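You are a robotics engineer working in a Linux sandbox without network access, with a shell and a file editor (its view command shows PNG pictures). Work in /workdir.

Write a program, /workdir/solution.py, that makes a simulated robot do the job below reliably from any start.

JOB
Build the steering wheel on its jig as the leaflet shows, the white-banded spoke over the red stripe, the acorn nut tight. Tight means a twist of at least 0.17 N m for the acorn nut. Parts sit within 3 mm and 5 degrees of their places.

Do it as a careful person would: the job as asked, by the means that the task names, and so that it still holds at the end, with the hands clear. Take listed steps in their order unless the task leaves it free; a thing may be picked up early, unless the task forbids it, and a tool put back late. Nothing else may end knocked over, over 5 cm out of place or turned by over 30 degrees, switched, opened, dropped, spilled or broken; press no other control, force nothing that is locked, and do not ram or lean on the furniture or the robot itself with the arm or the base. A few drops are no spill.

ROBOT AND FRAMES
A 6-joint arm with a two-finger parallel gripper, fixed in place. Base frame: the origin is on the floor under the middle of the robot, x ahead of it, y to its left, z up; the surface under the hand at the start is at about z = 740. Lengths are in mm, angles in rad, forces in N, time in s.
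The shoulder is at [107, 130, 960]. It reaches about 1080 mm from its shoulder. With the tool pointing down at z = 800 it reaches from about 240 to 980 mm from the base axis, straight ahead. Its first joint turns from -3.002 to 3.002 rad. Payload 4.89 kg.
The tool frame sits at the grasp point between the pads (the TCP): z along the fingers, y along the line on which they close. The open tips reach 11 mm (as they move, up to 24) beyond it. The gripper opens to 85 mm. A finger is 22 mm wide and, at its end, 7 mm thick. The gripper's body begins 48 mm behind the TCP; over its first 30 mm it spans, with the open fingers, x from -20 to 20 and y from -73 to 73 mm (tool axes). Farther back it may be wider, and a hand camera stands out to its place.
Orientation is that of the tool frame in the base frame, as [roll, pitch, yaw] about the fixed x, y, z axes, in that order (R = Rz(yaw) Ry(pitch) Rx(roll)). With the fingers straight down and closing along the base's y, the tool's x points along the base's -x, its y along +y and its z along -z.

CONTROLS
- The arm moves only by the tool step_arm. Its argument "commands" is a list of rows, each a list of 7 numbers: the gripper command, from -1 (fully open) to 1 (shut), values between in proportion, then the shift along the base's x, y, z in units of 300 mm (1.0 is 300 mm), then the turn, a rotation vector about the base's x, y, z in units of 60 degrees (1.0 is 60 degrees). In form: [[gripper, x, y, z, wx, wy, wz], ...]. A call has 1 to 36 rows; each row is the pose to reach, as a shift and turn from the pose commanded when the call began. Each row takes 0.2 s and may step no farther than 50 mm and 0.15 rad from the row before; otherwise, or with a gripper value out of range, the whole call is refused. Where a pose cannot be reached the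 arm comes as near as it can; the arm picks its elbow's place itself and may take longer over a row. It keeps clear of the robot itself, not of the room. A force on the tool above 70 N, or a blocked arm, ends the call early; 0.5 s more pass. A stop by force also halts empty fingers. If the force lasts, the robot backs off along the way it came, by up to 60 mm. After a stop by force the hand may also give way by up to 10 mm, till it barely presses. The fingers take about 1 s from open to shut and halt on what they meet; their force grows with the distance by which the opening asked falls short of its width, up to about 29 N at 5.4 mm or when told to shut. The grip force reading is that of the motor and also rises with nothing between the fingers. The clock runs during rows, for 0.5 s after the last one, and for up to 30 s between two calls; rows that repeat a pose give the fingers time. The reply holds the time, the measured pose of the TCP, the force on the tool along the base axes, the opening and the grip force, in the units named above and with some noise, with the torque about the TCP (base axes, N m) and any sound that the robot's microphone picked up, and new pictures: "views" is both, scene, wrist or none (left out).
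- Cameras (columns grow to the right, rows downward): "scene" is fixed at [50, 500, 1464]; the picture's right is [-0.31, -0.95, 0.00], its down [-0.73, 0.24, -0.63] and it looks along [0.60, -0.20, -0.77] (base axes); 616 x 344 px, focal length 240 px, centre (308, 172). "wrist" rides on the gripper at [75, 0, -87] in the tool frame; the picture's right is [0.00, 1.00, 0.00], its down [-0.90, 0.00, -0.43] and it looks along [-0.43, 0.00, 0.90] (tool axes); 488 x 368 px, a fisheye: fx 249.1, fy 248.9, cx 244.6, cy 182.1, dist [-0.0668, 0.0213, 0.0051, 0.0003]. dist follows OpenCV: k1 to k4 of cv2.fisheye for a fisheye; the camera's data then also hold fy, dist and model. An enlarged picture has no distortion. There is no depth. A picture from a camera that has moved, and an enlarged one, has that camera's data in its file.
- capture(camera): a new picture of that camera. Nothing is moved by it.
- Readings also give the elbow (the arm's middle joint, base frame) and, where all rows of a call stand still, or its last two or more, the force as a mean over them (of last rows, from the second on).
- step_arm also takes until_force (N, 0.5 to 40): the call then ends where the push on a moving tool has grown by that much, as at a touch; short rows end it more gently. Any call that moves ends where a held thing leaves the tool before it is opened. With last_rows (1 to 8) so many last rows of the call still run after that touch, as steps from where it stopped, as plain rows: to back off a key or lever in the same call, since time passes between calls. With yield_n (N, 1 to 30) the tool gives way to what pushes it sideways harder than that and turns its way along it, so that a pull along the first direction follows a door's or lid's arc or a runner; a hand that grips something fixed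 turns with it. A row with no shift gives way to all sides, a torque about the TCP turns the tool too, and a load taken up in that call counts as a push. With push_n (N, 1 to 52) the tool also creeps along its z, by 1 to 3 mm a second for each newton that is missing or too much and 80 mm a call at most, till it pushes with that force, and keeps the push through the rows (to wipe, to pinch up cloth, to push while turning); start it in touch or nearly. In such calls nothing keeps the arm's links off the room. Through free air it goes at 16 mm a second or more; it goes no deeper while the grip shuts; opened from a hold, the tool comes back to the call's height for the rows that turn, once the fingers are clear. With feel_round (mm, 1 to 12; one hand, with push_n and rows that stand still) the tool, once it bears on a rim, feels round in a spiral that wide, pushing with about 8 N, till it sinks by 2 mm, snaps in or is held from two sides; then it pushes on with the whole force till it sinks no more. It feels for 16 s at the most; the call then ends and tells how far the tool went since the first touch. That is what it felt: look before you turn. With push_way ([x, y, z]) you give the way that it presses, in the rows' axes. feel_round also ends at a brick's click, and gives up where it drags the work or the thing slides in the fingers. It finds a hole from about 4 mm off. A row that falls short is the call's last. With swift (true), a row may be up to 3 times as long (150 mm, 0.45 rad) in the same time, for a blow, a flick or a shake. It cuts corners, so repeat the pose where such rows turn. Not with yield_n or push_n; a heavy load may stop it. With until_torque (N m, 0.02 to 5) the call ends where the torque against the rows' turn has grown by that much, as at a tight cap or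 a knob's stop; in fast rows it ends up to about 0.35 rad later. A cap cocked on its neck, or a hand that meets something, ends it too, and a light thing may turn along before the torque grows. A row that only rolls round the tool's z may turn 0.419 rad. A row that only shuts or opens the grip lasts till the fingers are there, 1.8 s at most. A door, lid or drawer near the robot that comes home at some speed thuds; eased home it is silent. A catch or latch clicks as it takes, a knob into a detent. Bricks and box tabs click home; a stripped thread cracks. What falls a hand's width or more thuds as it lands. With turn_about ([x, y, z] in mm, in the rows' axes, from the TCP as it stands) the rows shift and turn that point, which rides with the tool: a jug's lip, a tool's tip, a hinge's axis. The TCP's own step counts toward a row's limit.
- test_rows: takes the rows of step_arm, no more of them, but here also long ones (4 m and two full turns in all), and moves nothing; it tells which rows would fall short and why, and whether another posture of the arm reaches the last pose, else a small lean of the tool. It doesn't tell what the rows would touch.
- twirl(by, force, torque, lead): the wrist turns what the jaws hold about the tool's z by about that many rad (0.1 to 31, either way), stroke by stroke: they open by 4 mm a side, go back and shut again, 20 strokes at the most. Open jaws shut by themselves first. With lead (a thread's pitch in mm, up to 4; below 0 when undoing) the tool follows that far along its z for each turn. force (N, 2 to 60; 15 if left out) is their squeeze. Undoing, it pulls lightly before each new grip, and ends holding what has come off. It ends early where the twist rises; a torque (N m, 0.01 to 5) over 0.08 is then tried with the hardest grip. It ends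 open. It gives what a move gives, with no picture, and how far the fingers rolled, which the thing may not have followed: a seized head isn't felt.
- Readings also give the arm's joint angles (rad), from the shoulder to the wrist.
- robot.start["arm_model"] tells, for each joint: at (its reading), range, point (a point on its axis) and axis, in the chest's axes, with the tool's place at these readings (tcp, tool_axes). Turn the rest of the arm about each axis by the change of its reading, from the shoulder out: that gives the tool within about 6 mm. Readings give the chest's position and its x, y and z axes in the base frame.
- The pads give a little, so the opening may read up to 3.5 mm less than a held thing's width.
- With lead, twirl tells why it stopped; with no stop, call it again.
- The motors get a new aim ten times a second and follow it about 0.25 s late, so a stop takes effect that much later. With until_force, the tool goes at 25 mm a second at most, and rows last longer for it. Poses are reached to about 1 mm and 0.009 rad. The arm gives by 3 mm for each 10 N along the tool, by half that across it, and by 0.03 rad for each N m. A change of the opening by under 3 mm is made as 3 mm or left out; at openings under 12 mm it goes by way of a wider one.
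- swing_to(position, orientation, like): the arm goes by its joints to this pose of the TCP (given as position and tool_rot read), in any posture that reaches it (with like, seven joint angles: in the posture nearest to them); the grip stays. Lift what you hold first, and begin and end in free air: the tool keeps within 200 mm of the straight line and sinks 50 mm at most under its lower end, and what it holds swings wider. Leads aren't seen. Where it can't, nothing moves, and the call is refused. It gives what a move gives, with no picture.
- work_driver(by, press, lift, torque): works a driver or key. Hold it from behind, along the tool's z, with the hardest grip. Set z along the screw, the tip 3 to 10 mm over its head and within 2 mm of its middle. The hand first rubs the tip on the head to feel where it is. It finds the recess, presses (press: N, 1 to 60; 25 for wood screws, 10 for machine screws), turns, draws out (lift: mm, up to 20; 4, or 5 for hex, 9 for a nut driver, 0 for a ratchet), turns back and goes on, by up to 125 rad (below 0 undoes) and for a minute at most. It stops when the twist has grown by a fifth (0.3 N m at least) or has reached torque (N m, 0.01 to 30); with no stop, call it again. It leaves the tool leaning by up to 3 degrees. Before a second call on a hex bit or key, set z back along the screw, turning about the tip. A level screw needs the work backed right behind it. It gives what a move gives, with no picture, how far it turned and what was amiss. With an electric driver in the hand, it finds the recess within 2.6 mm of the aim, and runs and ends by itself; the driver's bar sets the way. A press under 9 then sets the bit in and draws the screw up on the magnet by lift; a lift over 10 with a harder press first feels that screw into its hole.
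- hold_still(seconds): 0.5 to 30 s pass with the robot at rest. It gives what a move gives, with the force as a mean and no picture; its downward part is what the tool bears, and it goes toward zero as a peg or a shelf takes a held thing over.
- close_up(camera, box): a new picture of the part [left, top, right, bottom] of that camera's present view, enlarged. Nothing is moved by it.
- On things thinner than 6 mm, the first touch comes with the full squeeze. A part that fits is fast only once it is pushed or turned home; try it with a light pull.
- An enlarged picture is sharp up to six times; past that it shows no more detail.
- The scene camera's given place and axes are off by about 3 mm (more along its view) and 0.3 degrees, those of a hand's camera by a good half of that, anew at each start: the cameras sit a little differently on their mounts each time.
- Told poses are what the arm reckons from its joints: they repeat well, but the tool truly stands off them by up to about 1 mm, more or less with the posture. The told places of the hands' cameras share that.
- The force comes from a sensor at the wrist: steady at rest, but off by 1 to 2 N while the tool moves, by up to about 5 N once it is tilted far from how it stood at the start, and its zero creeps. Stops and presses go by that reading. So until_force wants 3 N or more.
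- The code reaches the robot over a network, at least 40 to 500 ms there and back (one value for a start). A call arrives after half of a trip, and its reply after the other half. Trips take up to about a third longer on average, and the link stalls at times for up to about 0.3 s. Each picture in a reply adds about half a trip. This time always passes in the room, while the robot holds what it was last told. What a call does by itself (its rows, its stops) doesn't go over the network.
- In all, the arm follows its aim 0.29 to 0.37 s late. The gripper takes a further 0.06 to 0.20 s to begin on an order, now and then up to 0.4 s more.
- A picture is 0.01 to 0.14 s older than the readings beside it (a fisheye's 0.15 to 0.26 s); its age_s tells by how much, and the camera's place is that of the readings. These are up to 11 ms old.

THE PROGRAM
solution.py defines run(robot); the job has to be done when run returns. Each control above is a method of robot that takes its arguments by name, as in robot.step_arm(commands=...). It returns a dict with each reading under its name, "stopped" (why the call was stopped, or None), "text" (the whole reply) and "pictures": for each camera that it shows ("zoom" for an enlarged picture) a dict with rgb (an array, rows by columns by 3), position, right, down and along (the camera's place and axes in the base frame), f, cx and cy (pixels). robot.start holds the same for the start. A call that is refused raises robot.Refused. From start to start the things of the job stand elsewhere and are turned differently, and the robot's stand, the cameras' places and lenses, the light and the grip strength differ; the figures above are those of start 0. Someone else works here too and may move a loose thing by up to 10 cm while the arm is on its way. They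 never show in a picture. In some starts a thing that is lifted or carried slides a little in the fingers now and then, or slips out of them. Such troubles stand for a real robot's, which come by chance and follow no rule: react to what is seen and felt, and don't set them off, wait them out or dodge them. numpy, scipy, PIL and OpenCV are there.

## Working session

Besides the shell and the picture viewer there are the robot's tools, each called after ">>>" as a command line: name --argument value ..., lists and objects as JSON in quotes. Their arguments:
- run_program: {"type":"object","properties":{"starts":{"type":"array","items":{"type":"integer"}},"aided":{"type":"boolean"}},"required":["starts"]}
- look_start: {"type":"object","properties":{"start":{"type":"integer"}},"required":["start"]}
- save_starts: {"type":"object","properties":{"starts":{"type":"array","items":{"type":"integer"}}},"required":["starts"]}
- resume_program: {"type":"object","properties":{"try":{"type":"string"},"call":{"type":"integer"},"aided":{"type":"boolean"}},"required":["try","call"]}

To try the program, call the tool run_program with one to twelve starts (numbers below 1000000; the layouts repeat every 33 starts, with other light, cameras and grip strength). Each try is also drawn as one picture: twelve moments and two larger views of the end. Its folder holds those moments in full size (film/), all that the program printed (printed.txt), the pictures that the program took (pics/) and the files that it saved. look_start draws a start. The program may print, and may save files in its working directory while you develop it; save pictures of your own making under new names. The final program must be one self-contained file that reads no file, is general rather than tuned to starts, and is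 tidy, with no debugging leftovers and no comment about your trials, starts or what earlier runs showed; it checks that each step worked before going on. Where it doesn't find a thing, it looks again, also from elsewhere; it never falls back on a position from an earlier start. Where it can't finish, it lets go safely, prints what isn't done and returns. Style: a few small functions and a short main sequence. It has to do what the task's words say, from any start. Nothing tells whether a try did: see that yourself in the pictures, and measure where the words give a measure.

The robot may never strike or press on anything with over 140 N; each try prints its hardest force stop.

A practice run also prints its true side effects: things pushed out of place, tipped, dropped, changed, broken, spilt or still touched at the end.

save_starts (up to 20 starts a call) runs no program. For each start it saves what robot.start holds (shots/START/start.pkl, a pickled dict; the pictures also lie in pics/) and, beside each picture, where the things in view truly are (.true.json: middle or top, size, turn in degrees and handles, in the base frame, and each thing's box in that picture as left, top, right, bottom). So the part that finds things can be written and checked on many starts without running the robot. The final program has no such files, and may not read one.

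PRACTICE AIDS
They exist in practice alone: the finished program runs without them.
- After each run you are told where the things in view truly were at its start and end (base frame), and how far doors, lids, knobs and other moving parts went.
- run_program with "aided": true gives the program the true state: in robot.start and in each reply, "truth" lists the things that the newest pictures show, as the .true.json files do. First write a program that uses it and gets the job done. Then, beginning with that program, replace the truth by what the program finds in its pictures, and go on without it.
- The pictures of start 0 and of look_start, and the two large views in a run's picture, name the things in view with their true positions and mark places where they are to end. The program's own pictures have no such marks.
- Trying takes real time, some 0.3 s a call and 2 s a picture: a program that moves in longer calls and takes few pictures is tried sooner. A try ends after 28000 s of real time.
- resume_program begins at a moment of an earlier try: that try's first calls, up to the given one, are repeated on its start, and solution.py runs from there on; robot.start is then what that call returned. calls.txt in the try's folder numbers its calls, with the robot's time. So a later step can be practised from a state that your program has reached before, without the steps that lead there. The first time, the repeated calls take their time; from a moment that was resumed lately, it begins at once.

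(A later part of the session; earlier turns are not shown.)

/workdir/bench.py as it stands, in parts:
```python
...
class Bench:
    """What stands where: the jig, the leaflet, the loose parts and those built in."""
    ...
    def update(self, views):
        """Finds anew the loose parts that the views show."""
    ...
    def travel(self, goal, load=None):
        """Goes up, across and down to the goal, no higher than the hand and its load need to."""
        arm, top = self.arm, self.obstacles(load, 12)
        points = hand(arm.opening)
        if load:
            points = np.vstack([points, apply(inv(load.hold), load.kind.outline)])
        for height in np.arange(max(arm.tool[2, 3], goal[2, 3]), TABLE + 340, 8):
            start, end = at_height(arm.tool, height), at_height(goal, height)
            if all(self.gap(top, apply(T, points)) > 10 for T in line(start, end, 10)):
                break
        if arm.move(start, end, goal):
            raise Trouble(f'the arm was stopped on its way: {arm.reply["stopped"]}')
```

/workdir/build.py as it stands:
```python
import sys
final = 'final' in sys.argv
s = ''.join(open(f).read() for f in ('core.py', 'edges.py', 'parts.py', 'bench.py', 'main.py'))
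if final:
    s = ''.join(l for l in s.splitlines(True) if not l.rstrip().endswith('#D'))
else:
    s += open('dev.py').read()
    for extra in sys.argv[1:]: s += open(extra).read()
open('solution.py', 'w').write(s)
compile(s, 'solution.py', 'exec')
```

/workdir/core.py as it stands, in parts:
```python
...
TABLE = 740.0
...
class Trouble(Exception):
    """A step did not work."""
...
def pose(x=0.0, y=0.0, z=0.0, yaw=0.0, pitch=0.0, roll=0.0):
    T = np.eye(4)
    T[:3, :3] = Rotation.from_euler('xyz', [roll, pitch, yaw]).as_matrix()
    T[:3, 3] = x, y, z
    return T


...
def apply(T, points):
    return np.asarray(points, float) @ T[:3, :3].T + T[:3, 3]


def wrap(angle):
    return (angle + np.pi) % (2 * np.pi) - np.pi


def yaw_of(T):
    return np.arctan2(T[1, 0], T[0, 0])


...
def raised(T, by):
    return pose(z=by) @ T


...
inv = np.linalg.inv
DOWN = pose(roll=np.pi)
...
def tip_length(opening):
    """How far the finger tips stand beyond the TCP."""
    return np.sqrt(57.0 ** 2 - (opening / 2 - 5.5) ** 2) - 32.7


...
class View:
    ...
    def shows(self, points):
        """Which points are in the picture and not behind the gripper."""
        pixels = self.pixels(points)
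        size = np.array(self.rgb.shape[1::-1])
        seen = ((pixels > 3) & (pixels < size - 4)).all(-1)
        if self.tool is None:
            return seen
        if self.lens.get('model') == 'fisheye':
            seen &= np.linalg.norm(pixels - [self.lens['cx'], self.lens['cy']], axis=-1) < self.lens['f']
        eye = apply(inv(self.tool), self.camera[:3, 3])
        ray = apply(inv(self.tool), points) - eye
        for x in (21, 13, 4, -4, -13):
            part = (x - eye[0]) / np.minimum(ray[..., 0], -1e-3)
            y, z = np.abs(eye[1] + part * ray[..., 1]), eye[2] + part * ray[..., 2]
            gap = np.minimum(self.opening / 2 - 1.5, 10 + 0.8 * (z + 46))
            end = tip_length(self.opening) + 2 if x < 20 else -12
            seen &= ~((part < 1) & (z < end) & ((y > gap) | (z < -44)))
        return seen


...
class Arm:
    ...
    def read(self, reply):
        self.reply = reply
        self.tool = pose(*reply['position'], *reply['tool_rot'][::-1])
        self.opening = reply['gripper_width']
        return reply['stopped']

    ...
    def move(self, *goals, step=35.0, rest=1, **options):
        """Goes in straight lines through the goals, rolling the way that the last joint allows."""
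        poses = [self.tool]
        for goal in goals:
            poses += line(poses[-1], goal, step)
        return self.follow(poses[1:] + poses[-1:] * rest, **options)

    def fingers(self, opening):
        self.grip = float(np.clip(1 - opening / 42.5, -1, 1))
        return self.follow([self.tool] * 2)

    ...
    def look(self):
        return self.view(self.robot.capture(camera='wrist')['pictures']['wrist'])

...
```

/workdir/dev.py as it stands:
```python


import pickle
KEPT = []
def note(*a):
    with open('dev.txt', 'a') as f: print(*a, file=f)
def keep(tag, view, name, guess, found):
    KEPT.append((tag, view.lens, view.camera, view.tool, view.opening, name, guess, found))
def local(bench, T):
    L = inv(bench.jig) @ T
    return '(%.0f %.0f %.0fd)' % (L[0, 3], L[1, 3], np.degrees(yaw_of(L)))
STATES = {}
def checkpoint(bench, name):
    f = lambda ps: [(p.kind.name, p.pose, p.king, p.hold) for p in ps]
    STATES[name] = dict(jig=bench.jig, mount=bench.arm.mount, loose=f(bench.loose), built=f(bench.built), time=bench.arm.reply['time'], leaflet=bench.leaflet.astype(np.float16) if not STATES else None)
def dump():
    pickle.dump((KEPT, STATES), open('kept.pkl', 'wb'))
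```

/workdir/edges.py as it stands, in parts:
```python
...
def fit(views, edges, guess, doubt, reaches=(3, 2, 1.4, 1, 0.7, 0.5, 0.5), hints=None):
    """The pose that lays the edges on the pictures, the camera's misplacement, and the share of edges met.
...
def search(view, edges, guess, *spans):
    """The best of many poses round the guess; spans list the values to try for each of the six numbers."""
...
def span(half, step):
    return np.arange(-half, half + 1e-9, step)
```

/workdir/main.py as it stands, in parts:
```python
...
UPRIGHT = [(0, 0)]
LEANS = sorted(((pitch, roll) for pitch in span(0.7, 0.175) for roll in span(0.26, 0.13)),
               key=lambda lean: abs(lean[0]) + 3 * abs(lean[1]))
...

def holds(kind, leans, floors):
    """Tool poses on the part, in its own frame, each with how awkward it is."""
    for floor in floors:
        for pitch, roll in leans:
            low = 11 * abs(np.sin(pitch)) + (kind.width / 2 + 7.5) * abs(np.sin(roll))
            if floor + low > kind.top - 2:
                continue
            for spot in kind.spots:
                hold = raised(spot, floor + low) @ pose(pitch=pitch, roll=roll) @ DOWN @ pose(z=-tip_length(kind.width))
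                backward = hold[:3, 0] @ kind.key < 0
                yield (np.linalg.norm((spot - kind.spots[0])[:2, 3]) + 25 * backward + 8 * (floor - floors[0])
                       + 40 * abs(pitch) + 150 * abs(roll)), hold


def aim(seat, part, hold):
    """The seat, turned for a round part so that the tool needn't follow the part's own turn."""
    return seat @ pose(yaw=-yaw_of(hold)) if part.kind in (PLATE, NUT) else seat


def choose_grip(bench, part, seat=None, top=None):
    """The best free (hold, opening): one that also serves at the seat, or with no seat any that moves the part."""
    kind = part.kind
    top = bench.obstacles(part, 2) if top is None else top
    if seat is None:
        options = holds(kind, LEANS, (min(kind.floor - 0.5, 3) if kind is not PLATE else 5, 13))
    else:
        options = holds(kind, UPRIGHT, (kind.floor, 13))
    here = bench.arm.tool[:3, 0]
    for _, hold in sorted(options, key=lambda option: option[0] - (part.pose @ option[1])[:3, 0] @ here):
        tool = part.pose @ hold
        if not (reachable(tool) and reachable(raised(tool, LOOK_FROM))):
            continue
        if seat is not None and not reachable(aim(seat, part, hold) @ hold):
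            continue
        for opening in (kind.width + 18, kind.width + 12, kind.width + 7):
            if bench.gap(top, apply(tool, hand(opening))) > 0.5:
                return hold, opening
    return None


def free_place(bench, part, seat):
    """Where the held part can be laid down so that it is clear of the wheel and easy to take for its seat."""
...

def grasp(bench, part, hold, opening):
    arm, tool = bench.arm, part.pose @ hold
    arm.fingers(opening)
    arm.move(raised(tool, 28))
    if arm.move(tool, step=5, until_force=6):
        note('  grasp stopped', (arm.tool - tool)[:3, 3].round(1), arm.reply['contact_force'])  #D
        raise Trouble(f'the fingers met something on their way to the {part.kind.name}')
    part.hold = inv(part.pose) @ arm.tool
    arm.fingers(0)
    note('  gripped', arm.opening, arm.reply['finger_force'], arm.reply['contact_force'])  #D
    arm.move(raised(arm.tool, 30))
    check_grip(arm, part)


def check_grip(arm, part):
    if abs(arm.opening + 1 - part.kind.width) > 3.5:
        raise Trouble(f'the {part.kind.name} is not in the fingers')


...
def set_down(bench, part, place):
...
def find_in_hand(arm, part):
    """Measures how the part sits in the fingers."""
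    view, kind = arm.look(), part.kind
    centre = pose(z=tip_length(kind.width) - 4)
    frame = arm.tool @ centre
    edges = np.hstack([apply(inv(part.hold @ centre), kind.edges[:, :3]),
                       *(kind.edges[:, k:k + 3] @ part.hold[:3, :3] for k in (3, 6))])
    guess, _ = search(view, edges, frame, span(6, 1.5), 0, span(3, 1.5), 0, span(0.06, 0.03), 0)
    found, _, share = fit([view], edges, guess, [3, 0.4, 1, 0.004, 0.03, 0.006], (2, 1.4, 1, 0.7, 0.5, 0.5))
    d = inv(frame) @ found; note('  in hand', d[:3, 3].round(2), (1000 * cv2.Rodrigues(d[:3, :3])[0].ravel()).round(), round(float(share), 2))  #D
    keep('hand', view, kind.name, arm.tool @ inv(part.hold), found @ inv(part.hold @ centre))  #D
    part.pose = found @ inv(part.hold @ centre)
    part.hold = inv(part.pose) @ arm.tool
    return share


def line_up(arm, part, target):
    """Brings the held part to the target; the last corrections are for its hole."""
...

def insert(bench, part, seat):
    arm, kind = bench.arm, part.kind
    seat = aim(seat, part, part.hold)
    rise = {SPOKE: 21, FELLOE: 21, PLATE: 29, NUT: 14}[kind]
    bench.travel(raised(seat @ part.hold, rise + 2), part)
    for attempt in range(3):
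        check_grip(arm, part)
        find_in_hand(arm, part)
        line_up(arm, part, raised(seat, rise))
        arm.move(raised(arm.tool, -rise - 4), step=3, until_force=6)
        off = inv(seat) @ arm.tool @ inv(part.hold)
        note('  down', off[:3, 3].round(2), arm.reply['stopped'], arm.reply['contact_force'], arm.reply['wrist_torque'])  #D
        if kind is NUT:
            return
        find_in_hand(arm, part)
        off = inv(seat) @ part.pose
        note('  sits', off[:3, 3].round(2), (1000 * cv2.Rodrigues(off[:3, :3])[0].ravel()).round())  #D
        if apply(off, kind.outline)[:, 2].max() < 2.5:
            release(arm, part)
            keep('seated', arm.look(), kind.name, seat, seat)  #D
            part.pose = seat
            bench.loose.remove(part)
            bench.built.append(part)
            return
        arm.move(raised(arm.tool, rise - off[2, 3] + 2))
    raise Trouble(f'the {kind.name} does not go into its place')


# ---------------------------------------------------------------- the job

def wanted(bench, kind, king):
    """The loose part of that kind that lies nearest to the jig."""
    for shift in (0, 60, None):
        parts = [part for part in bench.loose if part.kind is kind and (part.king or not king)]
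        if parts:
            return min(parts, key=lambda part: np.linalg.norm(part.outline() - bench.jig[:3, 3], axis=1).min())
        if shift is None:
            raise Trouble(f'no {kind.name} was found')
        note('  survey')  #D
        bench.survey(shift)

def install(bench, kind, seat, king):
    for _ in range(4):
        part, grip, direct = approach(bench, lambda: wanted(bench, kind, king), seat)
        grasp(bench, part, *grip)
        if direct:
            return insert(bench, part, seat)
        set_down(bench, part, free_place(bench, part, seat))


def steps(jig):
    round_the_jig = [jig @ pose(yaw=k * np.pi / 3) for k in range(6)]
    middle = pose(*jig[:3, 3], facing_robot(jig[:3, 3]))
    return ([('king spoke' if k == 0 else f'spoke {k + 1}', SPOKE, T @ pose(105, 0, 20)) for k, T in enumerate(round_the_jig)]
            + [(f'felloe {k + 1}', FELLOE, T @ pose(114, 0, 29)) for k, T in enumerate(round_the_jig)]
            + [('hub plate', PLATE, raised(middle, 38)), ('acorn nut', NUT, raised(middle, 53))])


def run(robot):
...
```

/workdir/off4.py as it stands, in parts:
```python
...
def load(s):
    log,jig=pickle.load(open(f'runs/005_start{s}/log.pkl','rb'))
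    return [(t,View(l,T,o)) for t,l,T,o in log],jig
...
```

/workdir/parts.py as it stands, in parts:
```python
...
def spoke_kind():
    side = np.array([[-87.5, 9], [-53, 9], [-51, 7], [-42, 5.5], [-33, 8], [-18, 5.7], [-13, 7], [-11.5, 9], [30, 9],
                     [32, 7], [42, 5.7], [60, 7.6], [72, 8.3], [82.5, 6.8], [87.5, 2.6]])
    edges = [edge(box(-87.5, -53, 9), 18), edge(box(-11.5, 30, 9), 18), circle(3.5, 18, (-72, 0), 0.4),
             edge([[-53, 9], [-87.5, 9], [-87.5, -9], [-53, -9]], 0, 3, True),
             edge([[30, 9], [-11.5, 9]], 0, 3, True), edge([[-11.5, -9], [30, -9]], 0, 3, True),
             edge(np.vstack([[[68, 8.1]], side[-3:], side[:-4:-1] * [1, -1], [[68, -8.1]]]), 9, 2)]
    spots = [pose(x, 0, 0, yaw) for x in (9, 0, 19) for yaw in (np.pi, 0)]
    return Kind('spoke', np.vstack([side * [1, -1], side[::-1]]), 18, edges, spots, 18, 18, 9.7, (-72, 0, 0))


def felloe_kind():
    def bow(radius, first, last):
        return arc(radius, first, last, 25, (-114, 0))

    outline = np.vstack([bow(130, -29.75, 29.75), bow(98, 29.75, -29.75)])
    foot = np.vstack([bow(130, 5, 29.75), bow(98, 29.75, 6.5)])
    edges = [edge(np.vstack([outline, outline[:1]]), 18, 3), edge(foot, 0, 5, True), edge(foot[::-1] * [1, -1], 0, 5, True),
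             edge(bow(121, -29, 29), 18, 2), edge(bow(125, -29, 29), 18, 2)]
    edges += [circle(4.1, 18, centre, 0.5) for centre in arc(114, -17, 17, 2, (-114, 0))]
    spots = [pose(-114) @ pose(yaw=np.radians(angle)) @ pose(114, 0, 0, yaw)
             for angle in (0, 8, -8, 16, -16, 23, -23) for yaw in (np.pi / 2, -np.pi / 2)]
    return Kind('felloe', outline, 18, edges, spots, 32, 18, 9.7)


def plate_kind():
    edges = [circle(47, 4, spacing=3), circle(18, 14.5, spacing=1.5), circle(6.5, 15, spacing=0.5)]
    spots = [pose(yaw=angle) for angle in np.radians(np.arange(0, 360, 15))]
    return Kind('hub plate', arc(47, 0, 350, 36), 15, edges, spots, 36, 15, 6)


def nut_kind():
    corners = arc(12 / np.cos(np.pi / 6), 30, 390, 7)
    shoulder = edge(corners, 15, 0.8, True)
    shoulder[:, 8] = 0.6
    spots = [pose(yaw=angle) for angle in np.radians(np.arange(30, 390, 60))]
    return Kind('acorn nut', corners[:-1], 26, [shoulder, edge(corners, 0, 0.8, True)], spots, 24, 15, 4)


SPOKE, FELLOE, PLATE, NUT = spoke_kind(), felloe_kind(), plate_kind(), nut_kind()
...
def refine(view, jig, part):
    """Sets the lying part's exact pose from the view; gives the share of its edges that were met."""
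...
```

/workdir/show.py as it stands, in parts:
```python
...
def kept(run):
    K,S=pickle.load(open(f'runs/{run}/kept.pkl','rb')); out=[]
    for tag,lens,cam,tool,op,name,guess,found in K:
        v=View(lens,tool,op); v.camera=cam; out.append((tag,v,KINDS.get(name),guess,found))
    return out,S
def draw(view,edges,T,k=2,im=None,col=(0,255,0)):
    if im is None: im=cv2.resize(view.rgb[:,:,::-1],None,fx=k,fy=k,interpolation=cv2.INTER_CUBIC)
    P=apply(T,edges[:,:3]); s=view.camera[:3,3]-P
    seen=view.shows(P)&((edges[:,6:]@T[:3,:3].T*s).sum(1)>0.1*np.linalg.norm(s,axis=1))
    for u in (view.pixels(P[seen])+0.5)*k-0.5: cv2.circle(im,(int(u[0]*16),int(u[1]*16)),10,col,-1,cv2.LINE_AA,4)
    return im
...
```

View /workdir/m.png

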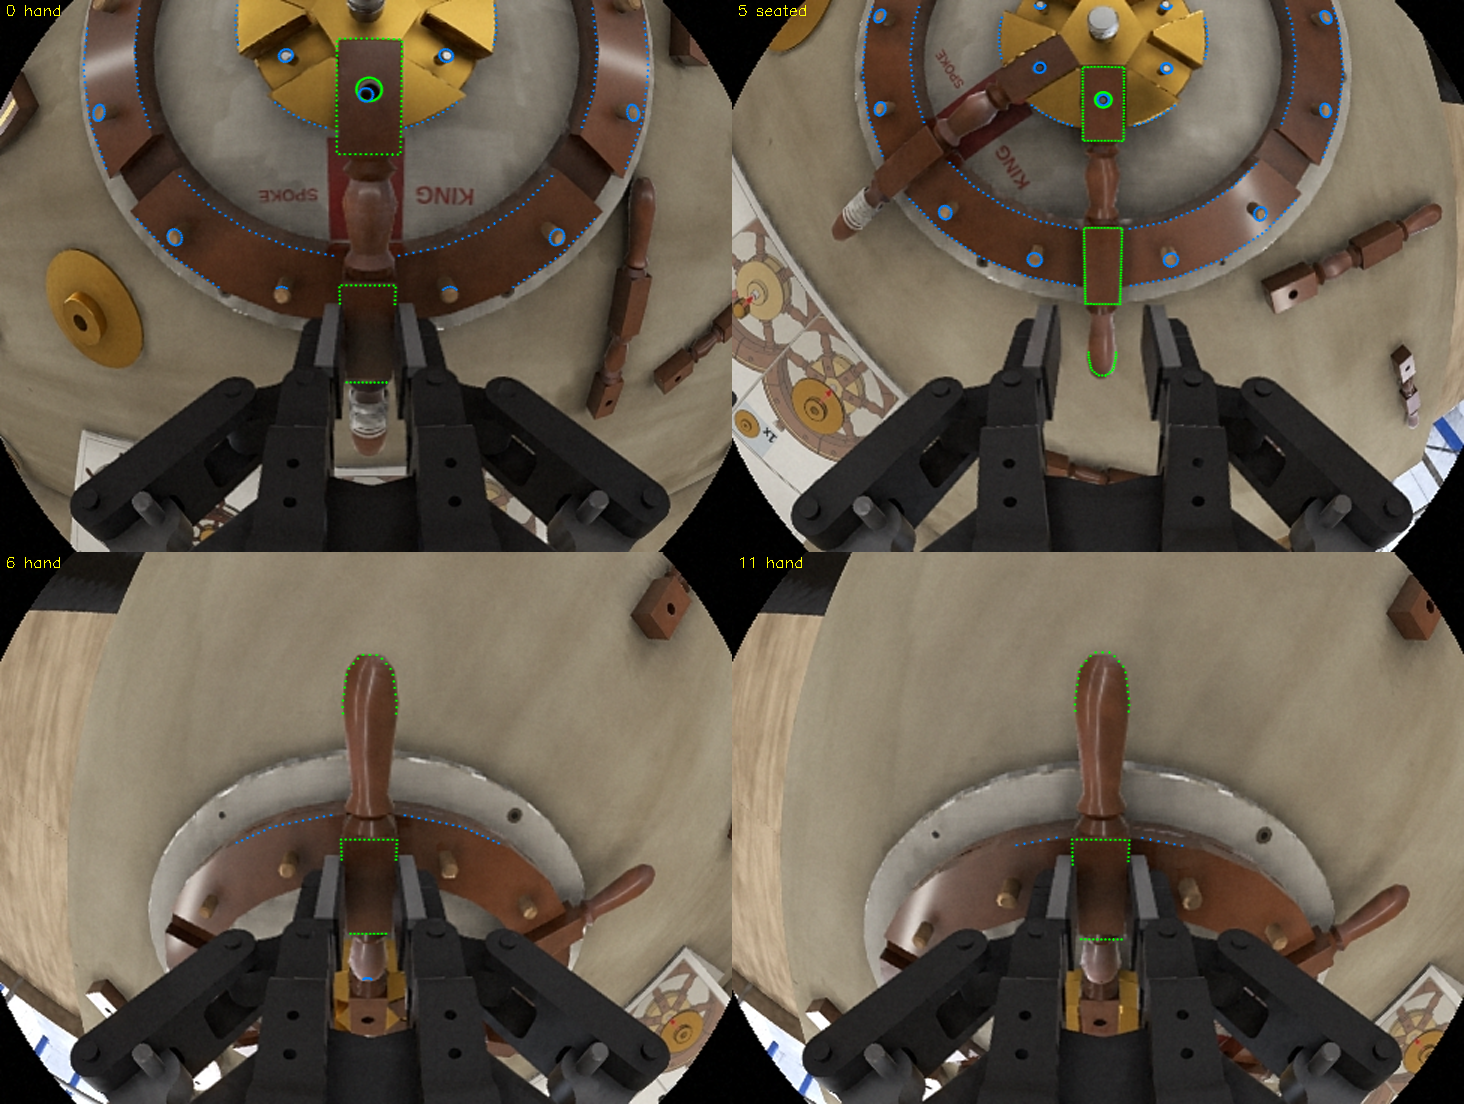

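```bash
cd /workdir && cat > t5.py <<'EOF'
exec(open('show.py').read().split("if __name__")[0])
K,S=kept('007_start3'); ims=[]
for i in (1,4,7):
    tag,v,kind,g,f=K[i]
    T=pose(f[0,3],f[1,3],TABLE+20,yaw_of(f))
    T,_,sh=fit([v],kind.edges,T,[3,3,.01,.001,.001,.05]); print(i,sh)
    im=draw(v,kind.edges,T,4)
    ims.append(im[60:1330,800:1160])
cv2.imwrite('m.png',np.hstack(ims))
EOF
python t5.py
```

```text
1 0.8319499
4 0.5987034
7 0.64199084
```

View /workdir/m.png

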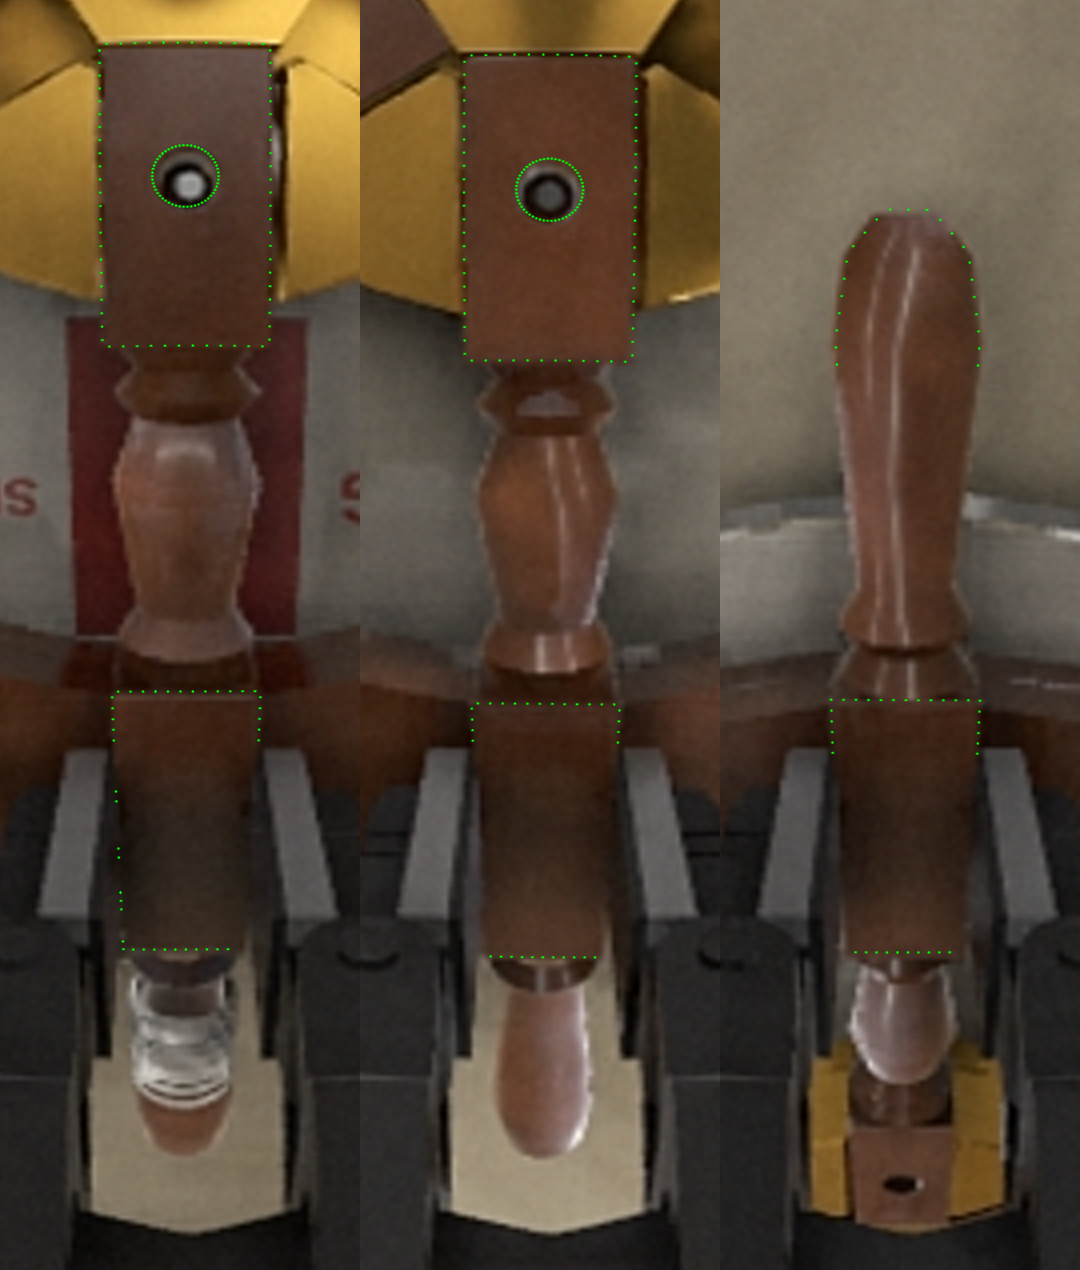

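```bash
cd /workdir && python - <<'EOF'
s=open('core.py').read()
s=s.replace("gap = np.minimum(self.opening / 2 - 1.5, 10 + 0.8 * (z + 46))","gap = np.minimum(self.opening / 2 - 1.5, np.maximum(6, 10 + 0.8 * (z + 46)))")
s=s.replace("(z < -44)))","(z < -53)))")
open('core.py','w').write(s)
s=open('main.py').read()
a=s.index("    guess, _ = search(view, edges, frame"); b=s.index("    d = inv(frame) @ found")
s=s[:a]+'''    found, _, share = fit([view], edges, frame, [2, 0.5, 0.15, 0.002, 0.002, 0.006], (2, 1.4, 1, 0.7, 0.5, 0.5))
    guess, _ = search(view, edges, frame, span(9, 1.5), 0, span(6, 1.5), 0, span(0.21, 0.03), 0)
    slid, _, slid_share = fit([view], edges, guess, [2, 0.5, 1, 0.002, 0.03, 0.006], (2, 1.4, 1, 0.7, 0.5, 0.5))
    d = inv(frame) @ slid; note('     free', d[:3, 3].round(2), (1000 * cv2.Rodrigues(d[:3, :3])[0].ravel()).round(), round(float(slid_share), 2))  #D
    if slid_share > share + 0.2:
        found, share = slid, slid_share
'''+s[b:]
s=s.replace("arm.reply['stopped'], arm.reply['contact_force'], arm.reply['wrist_torque'])","bool(arm.reply['stopped']), arm.reply['contact_force'], arm.reply['wrist_torque'])")
open('main.py','w').write(s)
EOF
python build.py
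```

```text
(no output)
```

>>> run_program --starts '[3]'

```text
start 3: the program ran to its end; ended at 59 s after 28 calls; force stops 0; side effects: none; picture: runs/008_start3/film.png
truly, at the start (base frame, mm): king spoke middle [213.0, 507.0, 749.0], turned 113.0 degrees; wheel spoke middle [301.0, 357.0, 749.0], turned -140.0 degrees; wheel spoke middle [270.0, 566.0, 749.0], turned 130.0 degrees; wheel spoke middle [405.0, 634.0, 749.0], turned 171.0 degrees; wheel spoke middle [495.0, 516.0, 749.0], turned -126.0 degrees; wheel spoke middle [107.0, 480.0, 749.0], turned 147.0 degrees; rim felloe middle [552.0, 26.0, 749.0], turned 70.0 degrees; rim felloe middle [685.0, -87.0, 749.0], turned 57.0 degrees; rim felloe middle [634.0, 80.0, 749.0], turned 47.0 degrees; rim felloe middle [756.0, -50.0, 749.0], turned 45.0 degrees; rim felloe middle [698.0, 111.0, 749.0], turned 46.0 degrees; rim felloe middle [858.0, -3.0, 749.0], turned -8.0 degrees; hub plate middle [748.0, 269.0, 748.0], turned 108.0 degrees; acorn nut middle [896.0, 159.0, 753.0], turned 62.0 degrees
truly, at the end (base frame, mm): king spoke middle [192.0, 501.0, 749.0], turned 104.0 degrees; wheel spoke middle [301.0, 357.0, 749.0], turned -140.0 degrees; wheel spoke middle [270.0, 566.0, 749.0], turned 130.0 degrees; wheel spoke middle [405.0, 634.0, 749.0], turned 171.0 degrees; wheel spoke middle [495.0, 516.0, 749.0], turned -126.0 degrees; wheel spoke middle [107.0, 480.0, 749.0], turned 147.0 degrees; rim felloe middle [685.0, -87.0, 749.0], turned 57.0 degrees; rim felloe middle [634.0, 80.0, 749.0], turned 47.0 degrees; rim felloe middle [756.0, -50.0, 749.0], turned 45.0 degrees; rim felloe middle [698.0, 111.0, 749.0], turned 46.0 degrees; rim felloe middle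 [858.0, -3.0, 749.0], turned -8.0 degrees; hub plate middle [748.0, 269.0, 748.0], turned 108.0 degrees; acorn nut middle [896.0, 159.0, 753.0], turned 62.0 degrees
Not done: the spoke is not in the fingers
```

```bash
cd /workdir; cat runs/008_start3/dev.txt | grep -v approach; python show.py 008_start3
```

```text
jig [509.9 298.5] [-1.   1.3 -4.4] 14
king spoke 37.8
  gripped 18.0 23.8 [0.1, -0.8, 0.7]
[]
```

```bash
cd /workdir && cat runs/008_start3/dev.txt; tail -12 runs/008_start3/calls.txt; ls runs/008_start3/film runs/008_start3/pics | head -60; cat runs/008_start3/printed.txt
```

```text
jig [509.9 298.5] [-1.   1.3 -4.4] 14
king spoke 37.8
 approach spoke (-61 357 68d) direct [ 9. -0. 34.] 36
 approach spoke (-62 358 68d) direct [ 9. -0. 34.] 36
  gripped 18.0 23.8 [0.1, -0.8, 0.7]
17 35.1 s step_arm
18 35.3 s capture
19 37.8 s step_arm
20 37.9 s capture
21 48.0 s step_arm
22 49.2 s step_arm
23 49.4 s capture
24 52.0 s step_arm
25 53.2 s step_arm
26 55.5 s step_arm
27 57.1 s step_arm
28 58.5 s step_arm
runs/008_start3/film:
00_0s.png
01_8s.png
02_17s.png
03_17s.png
04_27s.png
05_32s.png
06_38s.png
07_48s.png
08_53s.png
09_53s.png
10_58s.png
11_59s.png

runs/008_start3/pics:
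000_scene.json
000_scene.png
000_wrist.json
000_wrist.png
002_wrist.json
002_wrist.png
006_wrist.json
006_wrist.png
008_wrist.json
008_wrist.png
011_wrist.json
011_wrist.png
015_wrist.json
015_wrist.png
017_wrist.json
017_wrist.png
020_wrist.json
020_wrist.png
022_wrist.json
022_wrist.png
025_wrist.json
025_wrist.png
029_wrist.json
029_wrist.png
Not done: the spoke is not in the fingers
```

View /workdir/runs/008_start3/film.png

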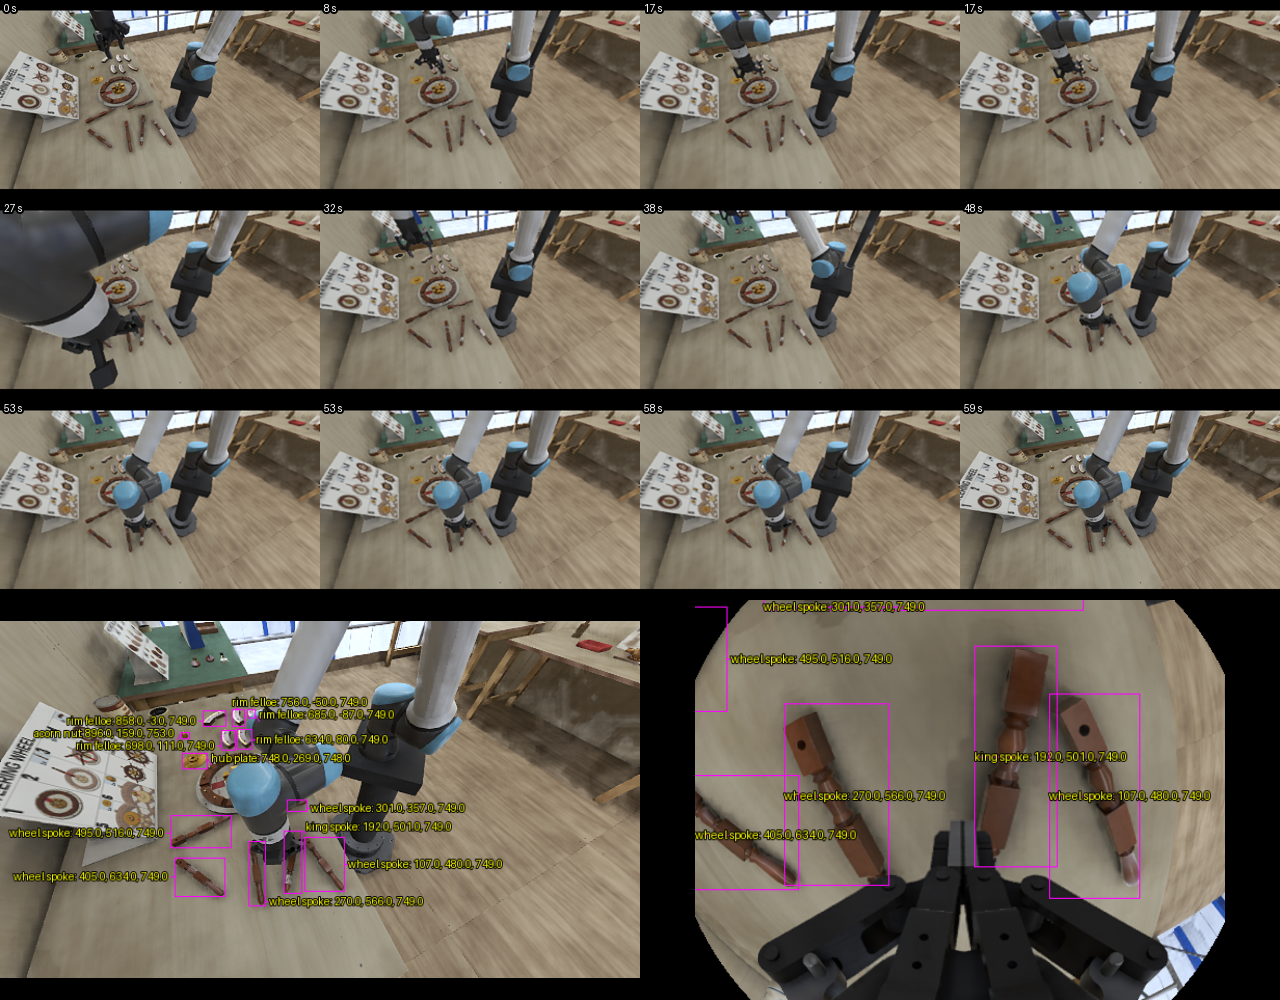

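```bash
cd /workdir && cat > exp_slip.py <<'EOF'

def true_part(reply, point):
    T = reply['truth']
    T = T['things'] if isinstance(T, dict) else T
    return min(T, key=lambda t: np.linalg.norm(np.subtract(t['centre'][:2], point[:2])))

def run(robot):
    arm = Arm(robot)
    bench = Bench(arm)
    n = 0
    try:
      for rnd in range(2):
        for part in [p for p in bench.loose if p.kind in (SPOKE, FELLOE)]:
            n += 1
            deep = (n + rnd) % 2
            part.kind.floor = 2.5 if deep else 9.7
            grip = choose_grip(bench, part, bench.jig @ pose(105, 0, 20, 0.5))
            if not grip: continue
            bench.travel(raised(part.pose @ grip[0], 50)); arm.fingers(grip[1])
            if refine(arm.look(), bench.jig, part) < 0.4: note('gone'); bench.loose.remove(part); continue
            tool = part.pose @ grip[0]
            arm.move(raised(tool, 20)); arm.move(tool, step=5, until_force=6); arm.fingers(0)
            c = apply(part.pose, [-6.5 if part.kind is FELLOE else 0, 0, 9]); c0 = apply(inv(arm.tool), c)
            out = f'{n} t{arm.reply["time"]:.0f} {part.kind.name} {"deep" if deep else "shal"}'
            lost = False
            for k, goals in enumerate(([raised(tool, 30)], [pose(60, 0, 40) @ tool, pose(-60, 0, 40) @ tool, pose(0, 0, 30) @ tool])):
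                t0 = arm.reply['time']; why = arm.move(*goals, step=25)
                if why: out += f' | STOP k{k} dt{arm.reply["time"]-t0:.1f} at {(arm.tool-tool)[:3,3].round()} {why[:110]}'
                out += f' w{arm.opening}'
                if why or arm.opening < 10: lost = True; break
            r = robot.capture(camera='wrist'); t = true_part(r, apply(arm.tool, c0))
            d = apply(inv(arm.tool), t['centre']) - c0
            out += f' d{d.round()} tilt{t["tilt"]} dyaw{np.degrees(wrap(np.radians(t["yaw"])-yaw_of(part.pose))):.0f}'
            if lost: out += str(t); bench.loose.remove(part); arm.fingers(40); arm.move(raised(arm.tool, 30))
            else:
                arm.move(raised(tool, 12)); arm.move(raised(tool, -4), step=4, until_force=4); arm.fingers(grip[1]); arm.move(raised(tool, 50))
            note(out)
    finally:
        dump()
EOF
python build.py exp_slip.py
```

```text
(no output)
```

>>> run_program --starts '[3,5]' --aided true

```text
start 3: the program ran to its end; ended at 544 s after 320 calls; force stops 0; side effects: none; picture: runs/009_start3/film.png
truly, at the start (base frame, mm): king spoke middle [213.0, 507.0, 749.0], turned 113.0 degrees; wheel spoke middle [301.0, 357.0, 749.0], turned -140.0 degrees; wheel spoke middle [270.0, 566.0, 749.0], turned 130.0 degrees; wheel spoke middle [405.0, 634.0, 749.0], turned 171.0 degrees; wheel spoke middle [495.0, 516.0, 749.0], turned -126.0 degrees; wheel spoke middle [107.0, 480.0, 749.0], turned 147.0 degrees; rim felloe middle [552.0, 26.0, 749.0], turned 70.0 degrees; rim felloe middle [685.0, -87.0, 749.0], turned 57.0 degrees; rim felloe middle [634.0, 80.0, 749.0], turned 47.0 degrees; rim felloe middle [756.0, -50.0, 749.0], turned 45.0 degrees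; rim felloe middle [698.0, 111.0, 749.0], turned 46.0 degrees; rim felloe middle [858.0, -3.0, 749.0], turned -8.0 degrees; hub plate middle [748.0, 269.0, 748.0], turned 108.0 degrees; acorn nut middle [896.0, 159.0, 753.0], turned 62.0 degrees
truly, at the end (base frame, mm): king spoke middle [212.0, 507.0, 749.0], turned 113.0 degrees; wheel spoke middle [300.0, 360.0, 749.0], turned -140.0 degrees; wheel spoke middle [270.0, 566.0, 749.0], turned 130.0 degrees; wheel spoke middle [405.0, 634.0, 749.0], turned 171.0 degrees; wheel spoke middle [495.0, 516.0, 749.0], turned -126.0 degrees; wheel spoke middle [108.0, 481.0, 749.0], turned 147.0 degrees; rim felloe middle [634.0, 81.0, 749.0], turned 47.0 degrees; rim felloe middle [756.0, -50.0, 749.0], turned 45.0 degrees; rim felloe middle [699.0, 111.0, 749.0], turned 46.0 degrees; rim felloe middle [837.0, 79.0, 749.0], turned -7.0 degrees; hub plate middle [748.0, 269.0, 748.0], turned 108.0 degrees; acorn nut middle [896.0, 159.0, 753.0], turned 62.0 degrees

start 5: the program ran to its end; ended at 532 s after 311 calls; force stops 0; side effects: none; picture: runs/009_start5/film.png
truly, at the start (base frame, mm): king spoke middle [378.0, 346.0, 749.0], turned 38.0 degrees; wheel spoke middle [431.0, 138.0, 749.0], turned 123.0 degrees; wheel spoke middle [532.0, 473.0, 749.0], turned -145.0 degrees; wheel spoke middle [428.0, 597.0, 749.0], turned 144.0 degrees; wheel spoke middle [199.0, 366.0, 749.0], turned 140.0 degrees; wheel spoke middle [300.0, 460.0, 749.0], turned 154.0 degrees; rim felloe middle [577.0, -14.0, 749.0], turned 28.0 degrees; rim felloe middle [706.0, -173.0, 749.0], turned -111.0 degrees; rim felloe middle [642.0, 81.0, 749.0], turned 74.0 degrees; rim felloe middle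 [823.0, -104.0, 749.0], turned 111.0 degrees; rim felloe middle [746.0, 273.0, 749.0], turned 141.0 degrees; rim felloe middle [962.0, -24.0, 749.0], turned -145.0 degrees; hub plate middle [786.0, 144.0, 748.0], turned 120.0 degrees; acorn nut middle [759.0, -10.0, 753.0], turned 36.0 degrees; leaflet middle [742.0, 569.0, 873.0], turned -47.0 degrees
truly, at the end (base frame, mm): king spoke middle [378.0, 345.0, 749.0], turned 38.0 degrees; wheel spoke middle [434.0, 140.0, 749.0], turned 123.0 degrees; wheel spoke middle [533.0, 473.0, 749.0], turned -144.0 degrees; wheel spoke middle [430.0, 600.0, 749.0], turned 144.0 degrees; wheel spoke middle [201.0, 368.0, 749.0], turned 140.0 degrees; wheel spoke middle [302.0, 463.0, 749.0], turned 153.0 degrees; rim felloe middle [580.0, -12.0, 749.0], turned 28.0 degrees; rim felloe middle [706.0, -173.0, 749.0], turned -111.0 degrees; rim felloe middle [642.0, 85.0, 749.0], turned 75.0 degrees; rim felloe middle [894.0, -132.0, 749.0], turned 115.0 degrees; rim felloe middle [780.0, 291.0, 749.0], turned 124.0 degrees; rim felloe middle [963.0, -24.0, 749.0], turned -144.0 degrees; hub plate middle [786.0, 144.0, 748.0], turned 120.0 degrees; leaflet middle [742.0, 569.0, 873.0], turned -47.0 degrees
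```

```bash
cd /workdir; cat runs/009_start*/dev.txt
```

```text
1 t51 felloe deep w32.3 w32.3 d[-0.  1.  0.] tilt1 dyaw-0
2 t71 felloe shal w32.3 w32.3 d[-1.  0. -0.] tilt0 dyaw-0
3 t91 felloe deep w32.3 w32.3 d[-1.  0.  0.] tilt0 dyaw-0
4 t112 felloe shal w0.0 d[ 78. -33.  29.] tilt0 dyaw1{'name': 'rim felloe', 'centre': [837.0, 79.0, 749.0], 'size': [44.0, 129.0, 18.0], 'yaw': -7.0, 'tilt': 0, 'foot_top_z': [740.0, 758.0]}
5 t129 spoke deep w18.0 w18.0 d[-0.  0. -0.] tilt0 dyaw-0
6 t150 spoke shal w18.0 w18.0 d[ 1.  1. -0.] tilt0 dyaw-0
7 t172 spoke deep w18.0 w18.0 d[ 1. -1. -0.] tilt0 dyaw0
8 t192 spoke shal w18.0 w18.0 d[-0.  0. -0.] tilt1 dyaw-0
9 t215 felloe deep w32.3 w32.3 d[ 0. -1. -1.] tilt1 dyaw-1
10 t235 felloe shal w32.3 w32.3 d[ 0. -1.  0.] tilt1 dyaw-0
11 t262 spoke deep w18.0 w18.0 d[-0. -1. -0.] tilt0 dyaw-0
12 t289 spoke shal w18.0 w18.0 d[0. 0. 0.] tilt0 dyaw0
13 t312 felloe shal w32.3 w32.3 d[ 1. -0. -0.] tilt0 dyaw-0
14 t332 felloe deep w32.3 w32.3 d[ 1. -1. -0.] tilt1 dyaw-1
15 t351 felloe shal w32.3 w32.3 d[ 1. -1. -0.] tilt1 dyaw0
16 t374 spoke deep w18.0 w18.0 d[-1.  1. -0.] tilt0 dyaw0
17 t396 spoke shal w18.0 w18.0 d[ 1. -0.  0.] tilt0 dyaw0
18 t417 spoke deep w18.0 w18.0 d[-0. -1. -0.] tilt1 dyaw0
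19 t437 spoke shal w18.0 w18.0 d[ 1. -1.  0.] tilt1 dyaw-0
20 t460 felloe deep w32.3 w32.3 d[-0. -1. 10.] tilt0 dyaw-0
21 t479 felloe shal w32.3 w32.3 d[ 1. -0. -0.] tilt1 dyaw-1
22 t507 spoke deep w18.0 w18.0 d[-0. -1. -0.] tilt0 dyaw-0
23 t533 spoke shal w18.0 w18.0 d[ 0.  0. -0.] tilt0 dyaw-0
1 t49 felloe deep w32.4 w32.4 d[-0. -1. -0.] tilt0 dyaw0
2 t68 felloe shal w32.4 w32.4 d[0. 0. 0.] tilt0 dyaw1
gone
4 t96 spoke shal w18.1 w18.1 d[ 1.  0. -0.] tilt0 dyaw-1
5 t116 spoke deep w18.1 w18.1 d[0. 1. 0.] tilt0 dyaw-1
6 t143 felloe shal w32.4 w32.4 d[-2. -1. -0.] tilt1 dyaw0
7 t170 spoke deep w18.1 w18.1 d[ 1. -0.  0.] tilt0 dyaw-0
8 t191 spoke shal w18.1 w18.1 d[ 1. -1. -0.] tilt0 dyaw0
9 t214 felloe deep w32.4 w32.4 d[ 1. -1. -0.] tilt1 dyaw-0
10 t237 spoke shal w18.1 w18.1 d[ 1.  0. -0.] tilt0 dyaw0
11 t257 felloe deep w32.4 w32.4 d[-1. -1. -1.] tilt0 dyaw1
12 t279 spoke shal w18.1 w18.1 d[ 1. -0.  1.] tilt1 dyaw0
13 t302 felloe shal w32.4 w32.4 d[1. 0. 1.] tilt0 dyaw0
14 t320 felloe deep w32.4 w32.4 d[ 1. -0. -0.] tilt1 dyaw-0
15 t343 spoke shal w18.1 w18.1 d[1. 1. 0.] tilt0 dyaw-0
16 t362 spoke deep w18.1 w18.1 d[ 0.  0. -1.] tilt0 dyaw-0
17 t390 felloe shal w32.4 | STOP k1 dt1.7 at [27.  0. 39.] stopped in row 5: the held thing left the tool; the commanded pose is now the measured one w0.0 d[16. -4. 39.] tilt0 dyaw-17{'name': 'rim felloe', 'centre': [780.0, 291.0, 749.0], 'size': [44.0, 129.0, 18.0], 'yaw': 124.0, 'tilt': 0, 'foot_top_z': [740.0, 758.0]}
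18 t412 spoke deep w18.1 w18.1 d[-0. -0. -0.] tilt0 dyaw-0
19 t433 spoke shal w18.1 w18.1 d[ 1. -1.  0.] tilt0 dyaw-0
20 t456 felloe deep w32.4 w32.4 d[ 1. -2. -0.] tilt1 dyaw-1
21 t479 spoke shal w18.1 w18.1 d[ 0.  0. -0.] tilt0 dyaw-0
22 t499 felloe deep w32.4 w32.4 d[-1. -0.  1.] tilt0 dyaw0
23 t521 spoke shal w18.1 w18.1 d[ 1. -1. -0.] tilt0 dyaw-0
```

```bash
cd /workdir && python - <<'EOF'
s=open('parts.py').read()
s=s.replace("edges, spots, 18, 18, 9.7, (-72, 0, 0))","edges, spots, 18, 18, 1.5, (-72, 0, 0))")
s=s.replace("edges, spots, 32, 18, 9.7)","edges, spots, 32, 18, 1.5)")
s=s.replace("edges, spots, 36, 15, 6)","edges, spots, 36, 15, 5.2)")
s=s.replace("spots, 24, 15, 4)","spots, 24, 15, 1.5)")
open('parts.py','w').write(s)
s=open('bench.py').read()
s=s.replace("apply(inv(load.hold), load.kind.outline)])","apply(inv(load.hold), load.kind.outline - [0, 0, 8])])")
open('bench.py','w').write(s)
s=open('main.py').read()
s=s.replace('''        options = holds(kind, LEANS, (min(kind.floor - 0.5, 3) if kind is not PLATE else 5, 13))
    else:
        options = holds(kind, UPRIGHT, (kind.floor, 13))
''','''        options = holds(kind, LEANS)
    else:
        options = holds(kind, UPRIGHT)
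''')
s=s.replace("def holds(kind, leans, floors):","def holds(kind, leans):").replace("for floor in floors:","for floor in (kind.floor, 13):").replace("8 * (floor - floors[0])","8 * (floor - kind.floor)")
a=s.index("def grasp("); b=s.index("def check_grip")
s=s[:a]+'''def grasp(bench, part, hold, opening):
    arm, tool = bench.arm, part.pose @ hold
    arm.fingers(opening)
    arm.move(raised(tool, 28))
    if arm.move(tool, step=5, until_force=6) and (arm.tool - tool)[2, 3] > 2.5:
        note('  grasp stopped', (arm.tool - tool)[:3, 3].round(1), arm.reply['contact_force'])  #D
        raise Trouble(f'the fingers met something on their way to the {part.kind.name}')
    part.hold = inv(part.pose) @ arm.tool
    arm.fingers(0)
    note('  gripped', arm.opening, arm.reply['finger_force'], arm.reply['contact_force'])  #D
    find_in_hand(arm, part)
    arm.move(raised(arm.tool, 30))
    check_grip(arm, part)


'''+s[b:]
s=s.replace("    view, kind = arm.look(), part.kind\n","    check_grip(arm, part)\n    view, kind = arm.look(), part.kind\n")
s=s.replace("span(9, 1.5), 0, span(6, 1.5), 0, span(0.21, 0.03), 0)","span(9, 1.5), 0, span(9, 1.5) + 4.5, 0, span(0.21, 0.03), 0)")
a=s.index("def insert("); b=s.index("# ---------------------------------------------------------------- the job")
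s=s[:a]+'''def insert(bench, part, seat):
    arm, kind = bench.arm, part.kind
    seat = aim(seat, part, part.hold)
    rise, engaged = {SPOKE: (21, 11.5), FELLOE: (21, 10), PLATE: (29, 3), NUT: (14, 14)}[kind]
    bench.travel(raised(seat @ part.hold, rise + 12), part)
    for attempt in range(3):
        find_in_hand(arm, part)
        line_up(arm, part, raised(seat, rise))
        arm.move(raised(arm.tool, -rise - 4), step=3, until_force=5)
        off = inv(seat) @ arm.tool @ inv(part.hold)
        note('  down', off[:3, 3].round(2), bool(arm.reply['stopped']), arm.reply['contact_force'], arm.reply['wrist_torque'])  #D
        find_in_hand(arm, part)
        if kind is NUT:
            return
        off = inv(seat) @ part.pose
        if max(off[2, 3], apply(off, kind.key)[2]) < engaged:
            break
        arm.move(raised(arm.tool, rise - off[2, 3] + 2))
    else:
        raise Trouble(f'the {kind.name} does not go into its place')
    upright = pose(yaw=yaw_of(part.hold)) @ DOWN
    arm.fingers(kind.width + 10)
    part.hold = None
    if kind is not PLATE:
        press = seat @ pose(*kind.spots[0][:2, 3], kind.height + tip_length(0)) @ upright
        arm.move(raised(arm.tool, 22), raised(press, 12))
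        arm.fingers(0)
        arm.move(raised(press, -5), step=3, until_force=10)
        note('  pressed', (arm.tool - press)[:3, 3].round(2), bool(arm.reply['stopped']))  #D
    arm.grip = -1.0
    arm.move(raised(arm.tool, 45))
    view = arm.look()
    found, _, share = fit([view], kind.edges, seat, [2, 2, 1, 0.01, 0.01, 0.02])
    off = inv(seat) @ found
    note('  sits', off[:3, 3].round(2), (1000 * cv2.Rodrigues(off[:3, :3])[0].ravel()).round(), round(float(share), 2))  #D
    keep('seated', view, kind.name, seat, found)  #D
    part.pose = seat
    bench.loose.remove(part)
    bench.built.append(part)


'''+s[b:]
s=s.replace('''        grasp(bench, part, *grip)
        if direct:
            return insert(bench, part, seat)
        set_down(bench, part, free_place(bench, part, seat))
''','''        try:
            grasp(bench, part, *grip)
            if direct:
                return insert(bench, part, seat)
            set_down(bench, part, free_place(bench, part, seat))
        except Trouble as trouble:
            note('  TROUBLE', trouble, bench.arm.reply['stopped'], local(bench, bench.arm.tool), bench.arm.tool[2, 3])  #D
            if bench.arm.opening > 10 and bench.arm.grip > 0.9:
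                raise
            bench.arm.move(raised(bench.arm.tool, 80))
            bench.arm.fingers(85)
            bench.update([bench.arm.look()])
    raise Trouble(f'the {kind.name} could not be put in')
''')
open('main.py','w').write(s)
EOF
python build.py
```

```text
(no output)
```

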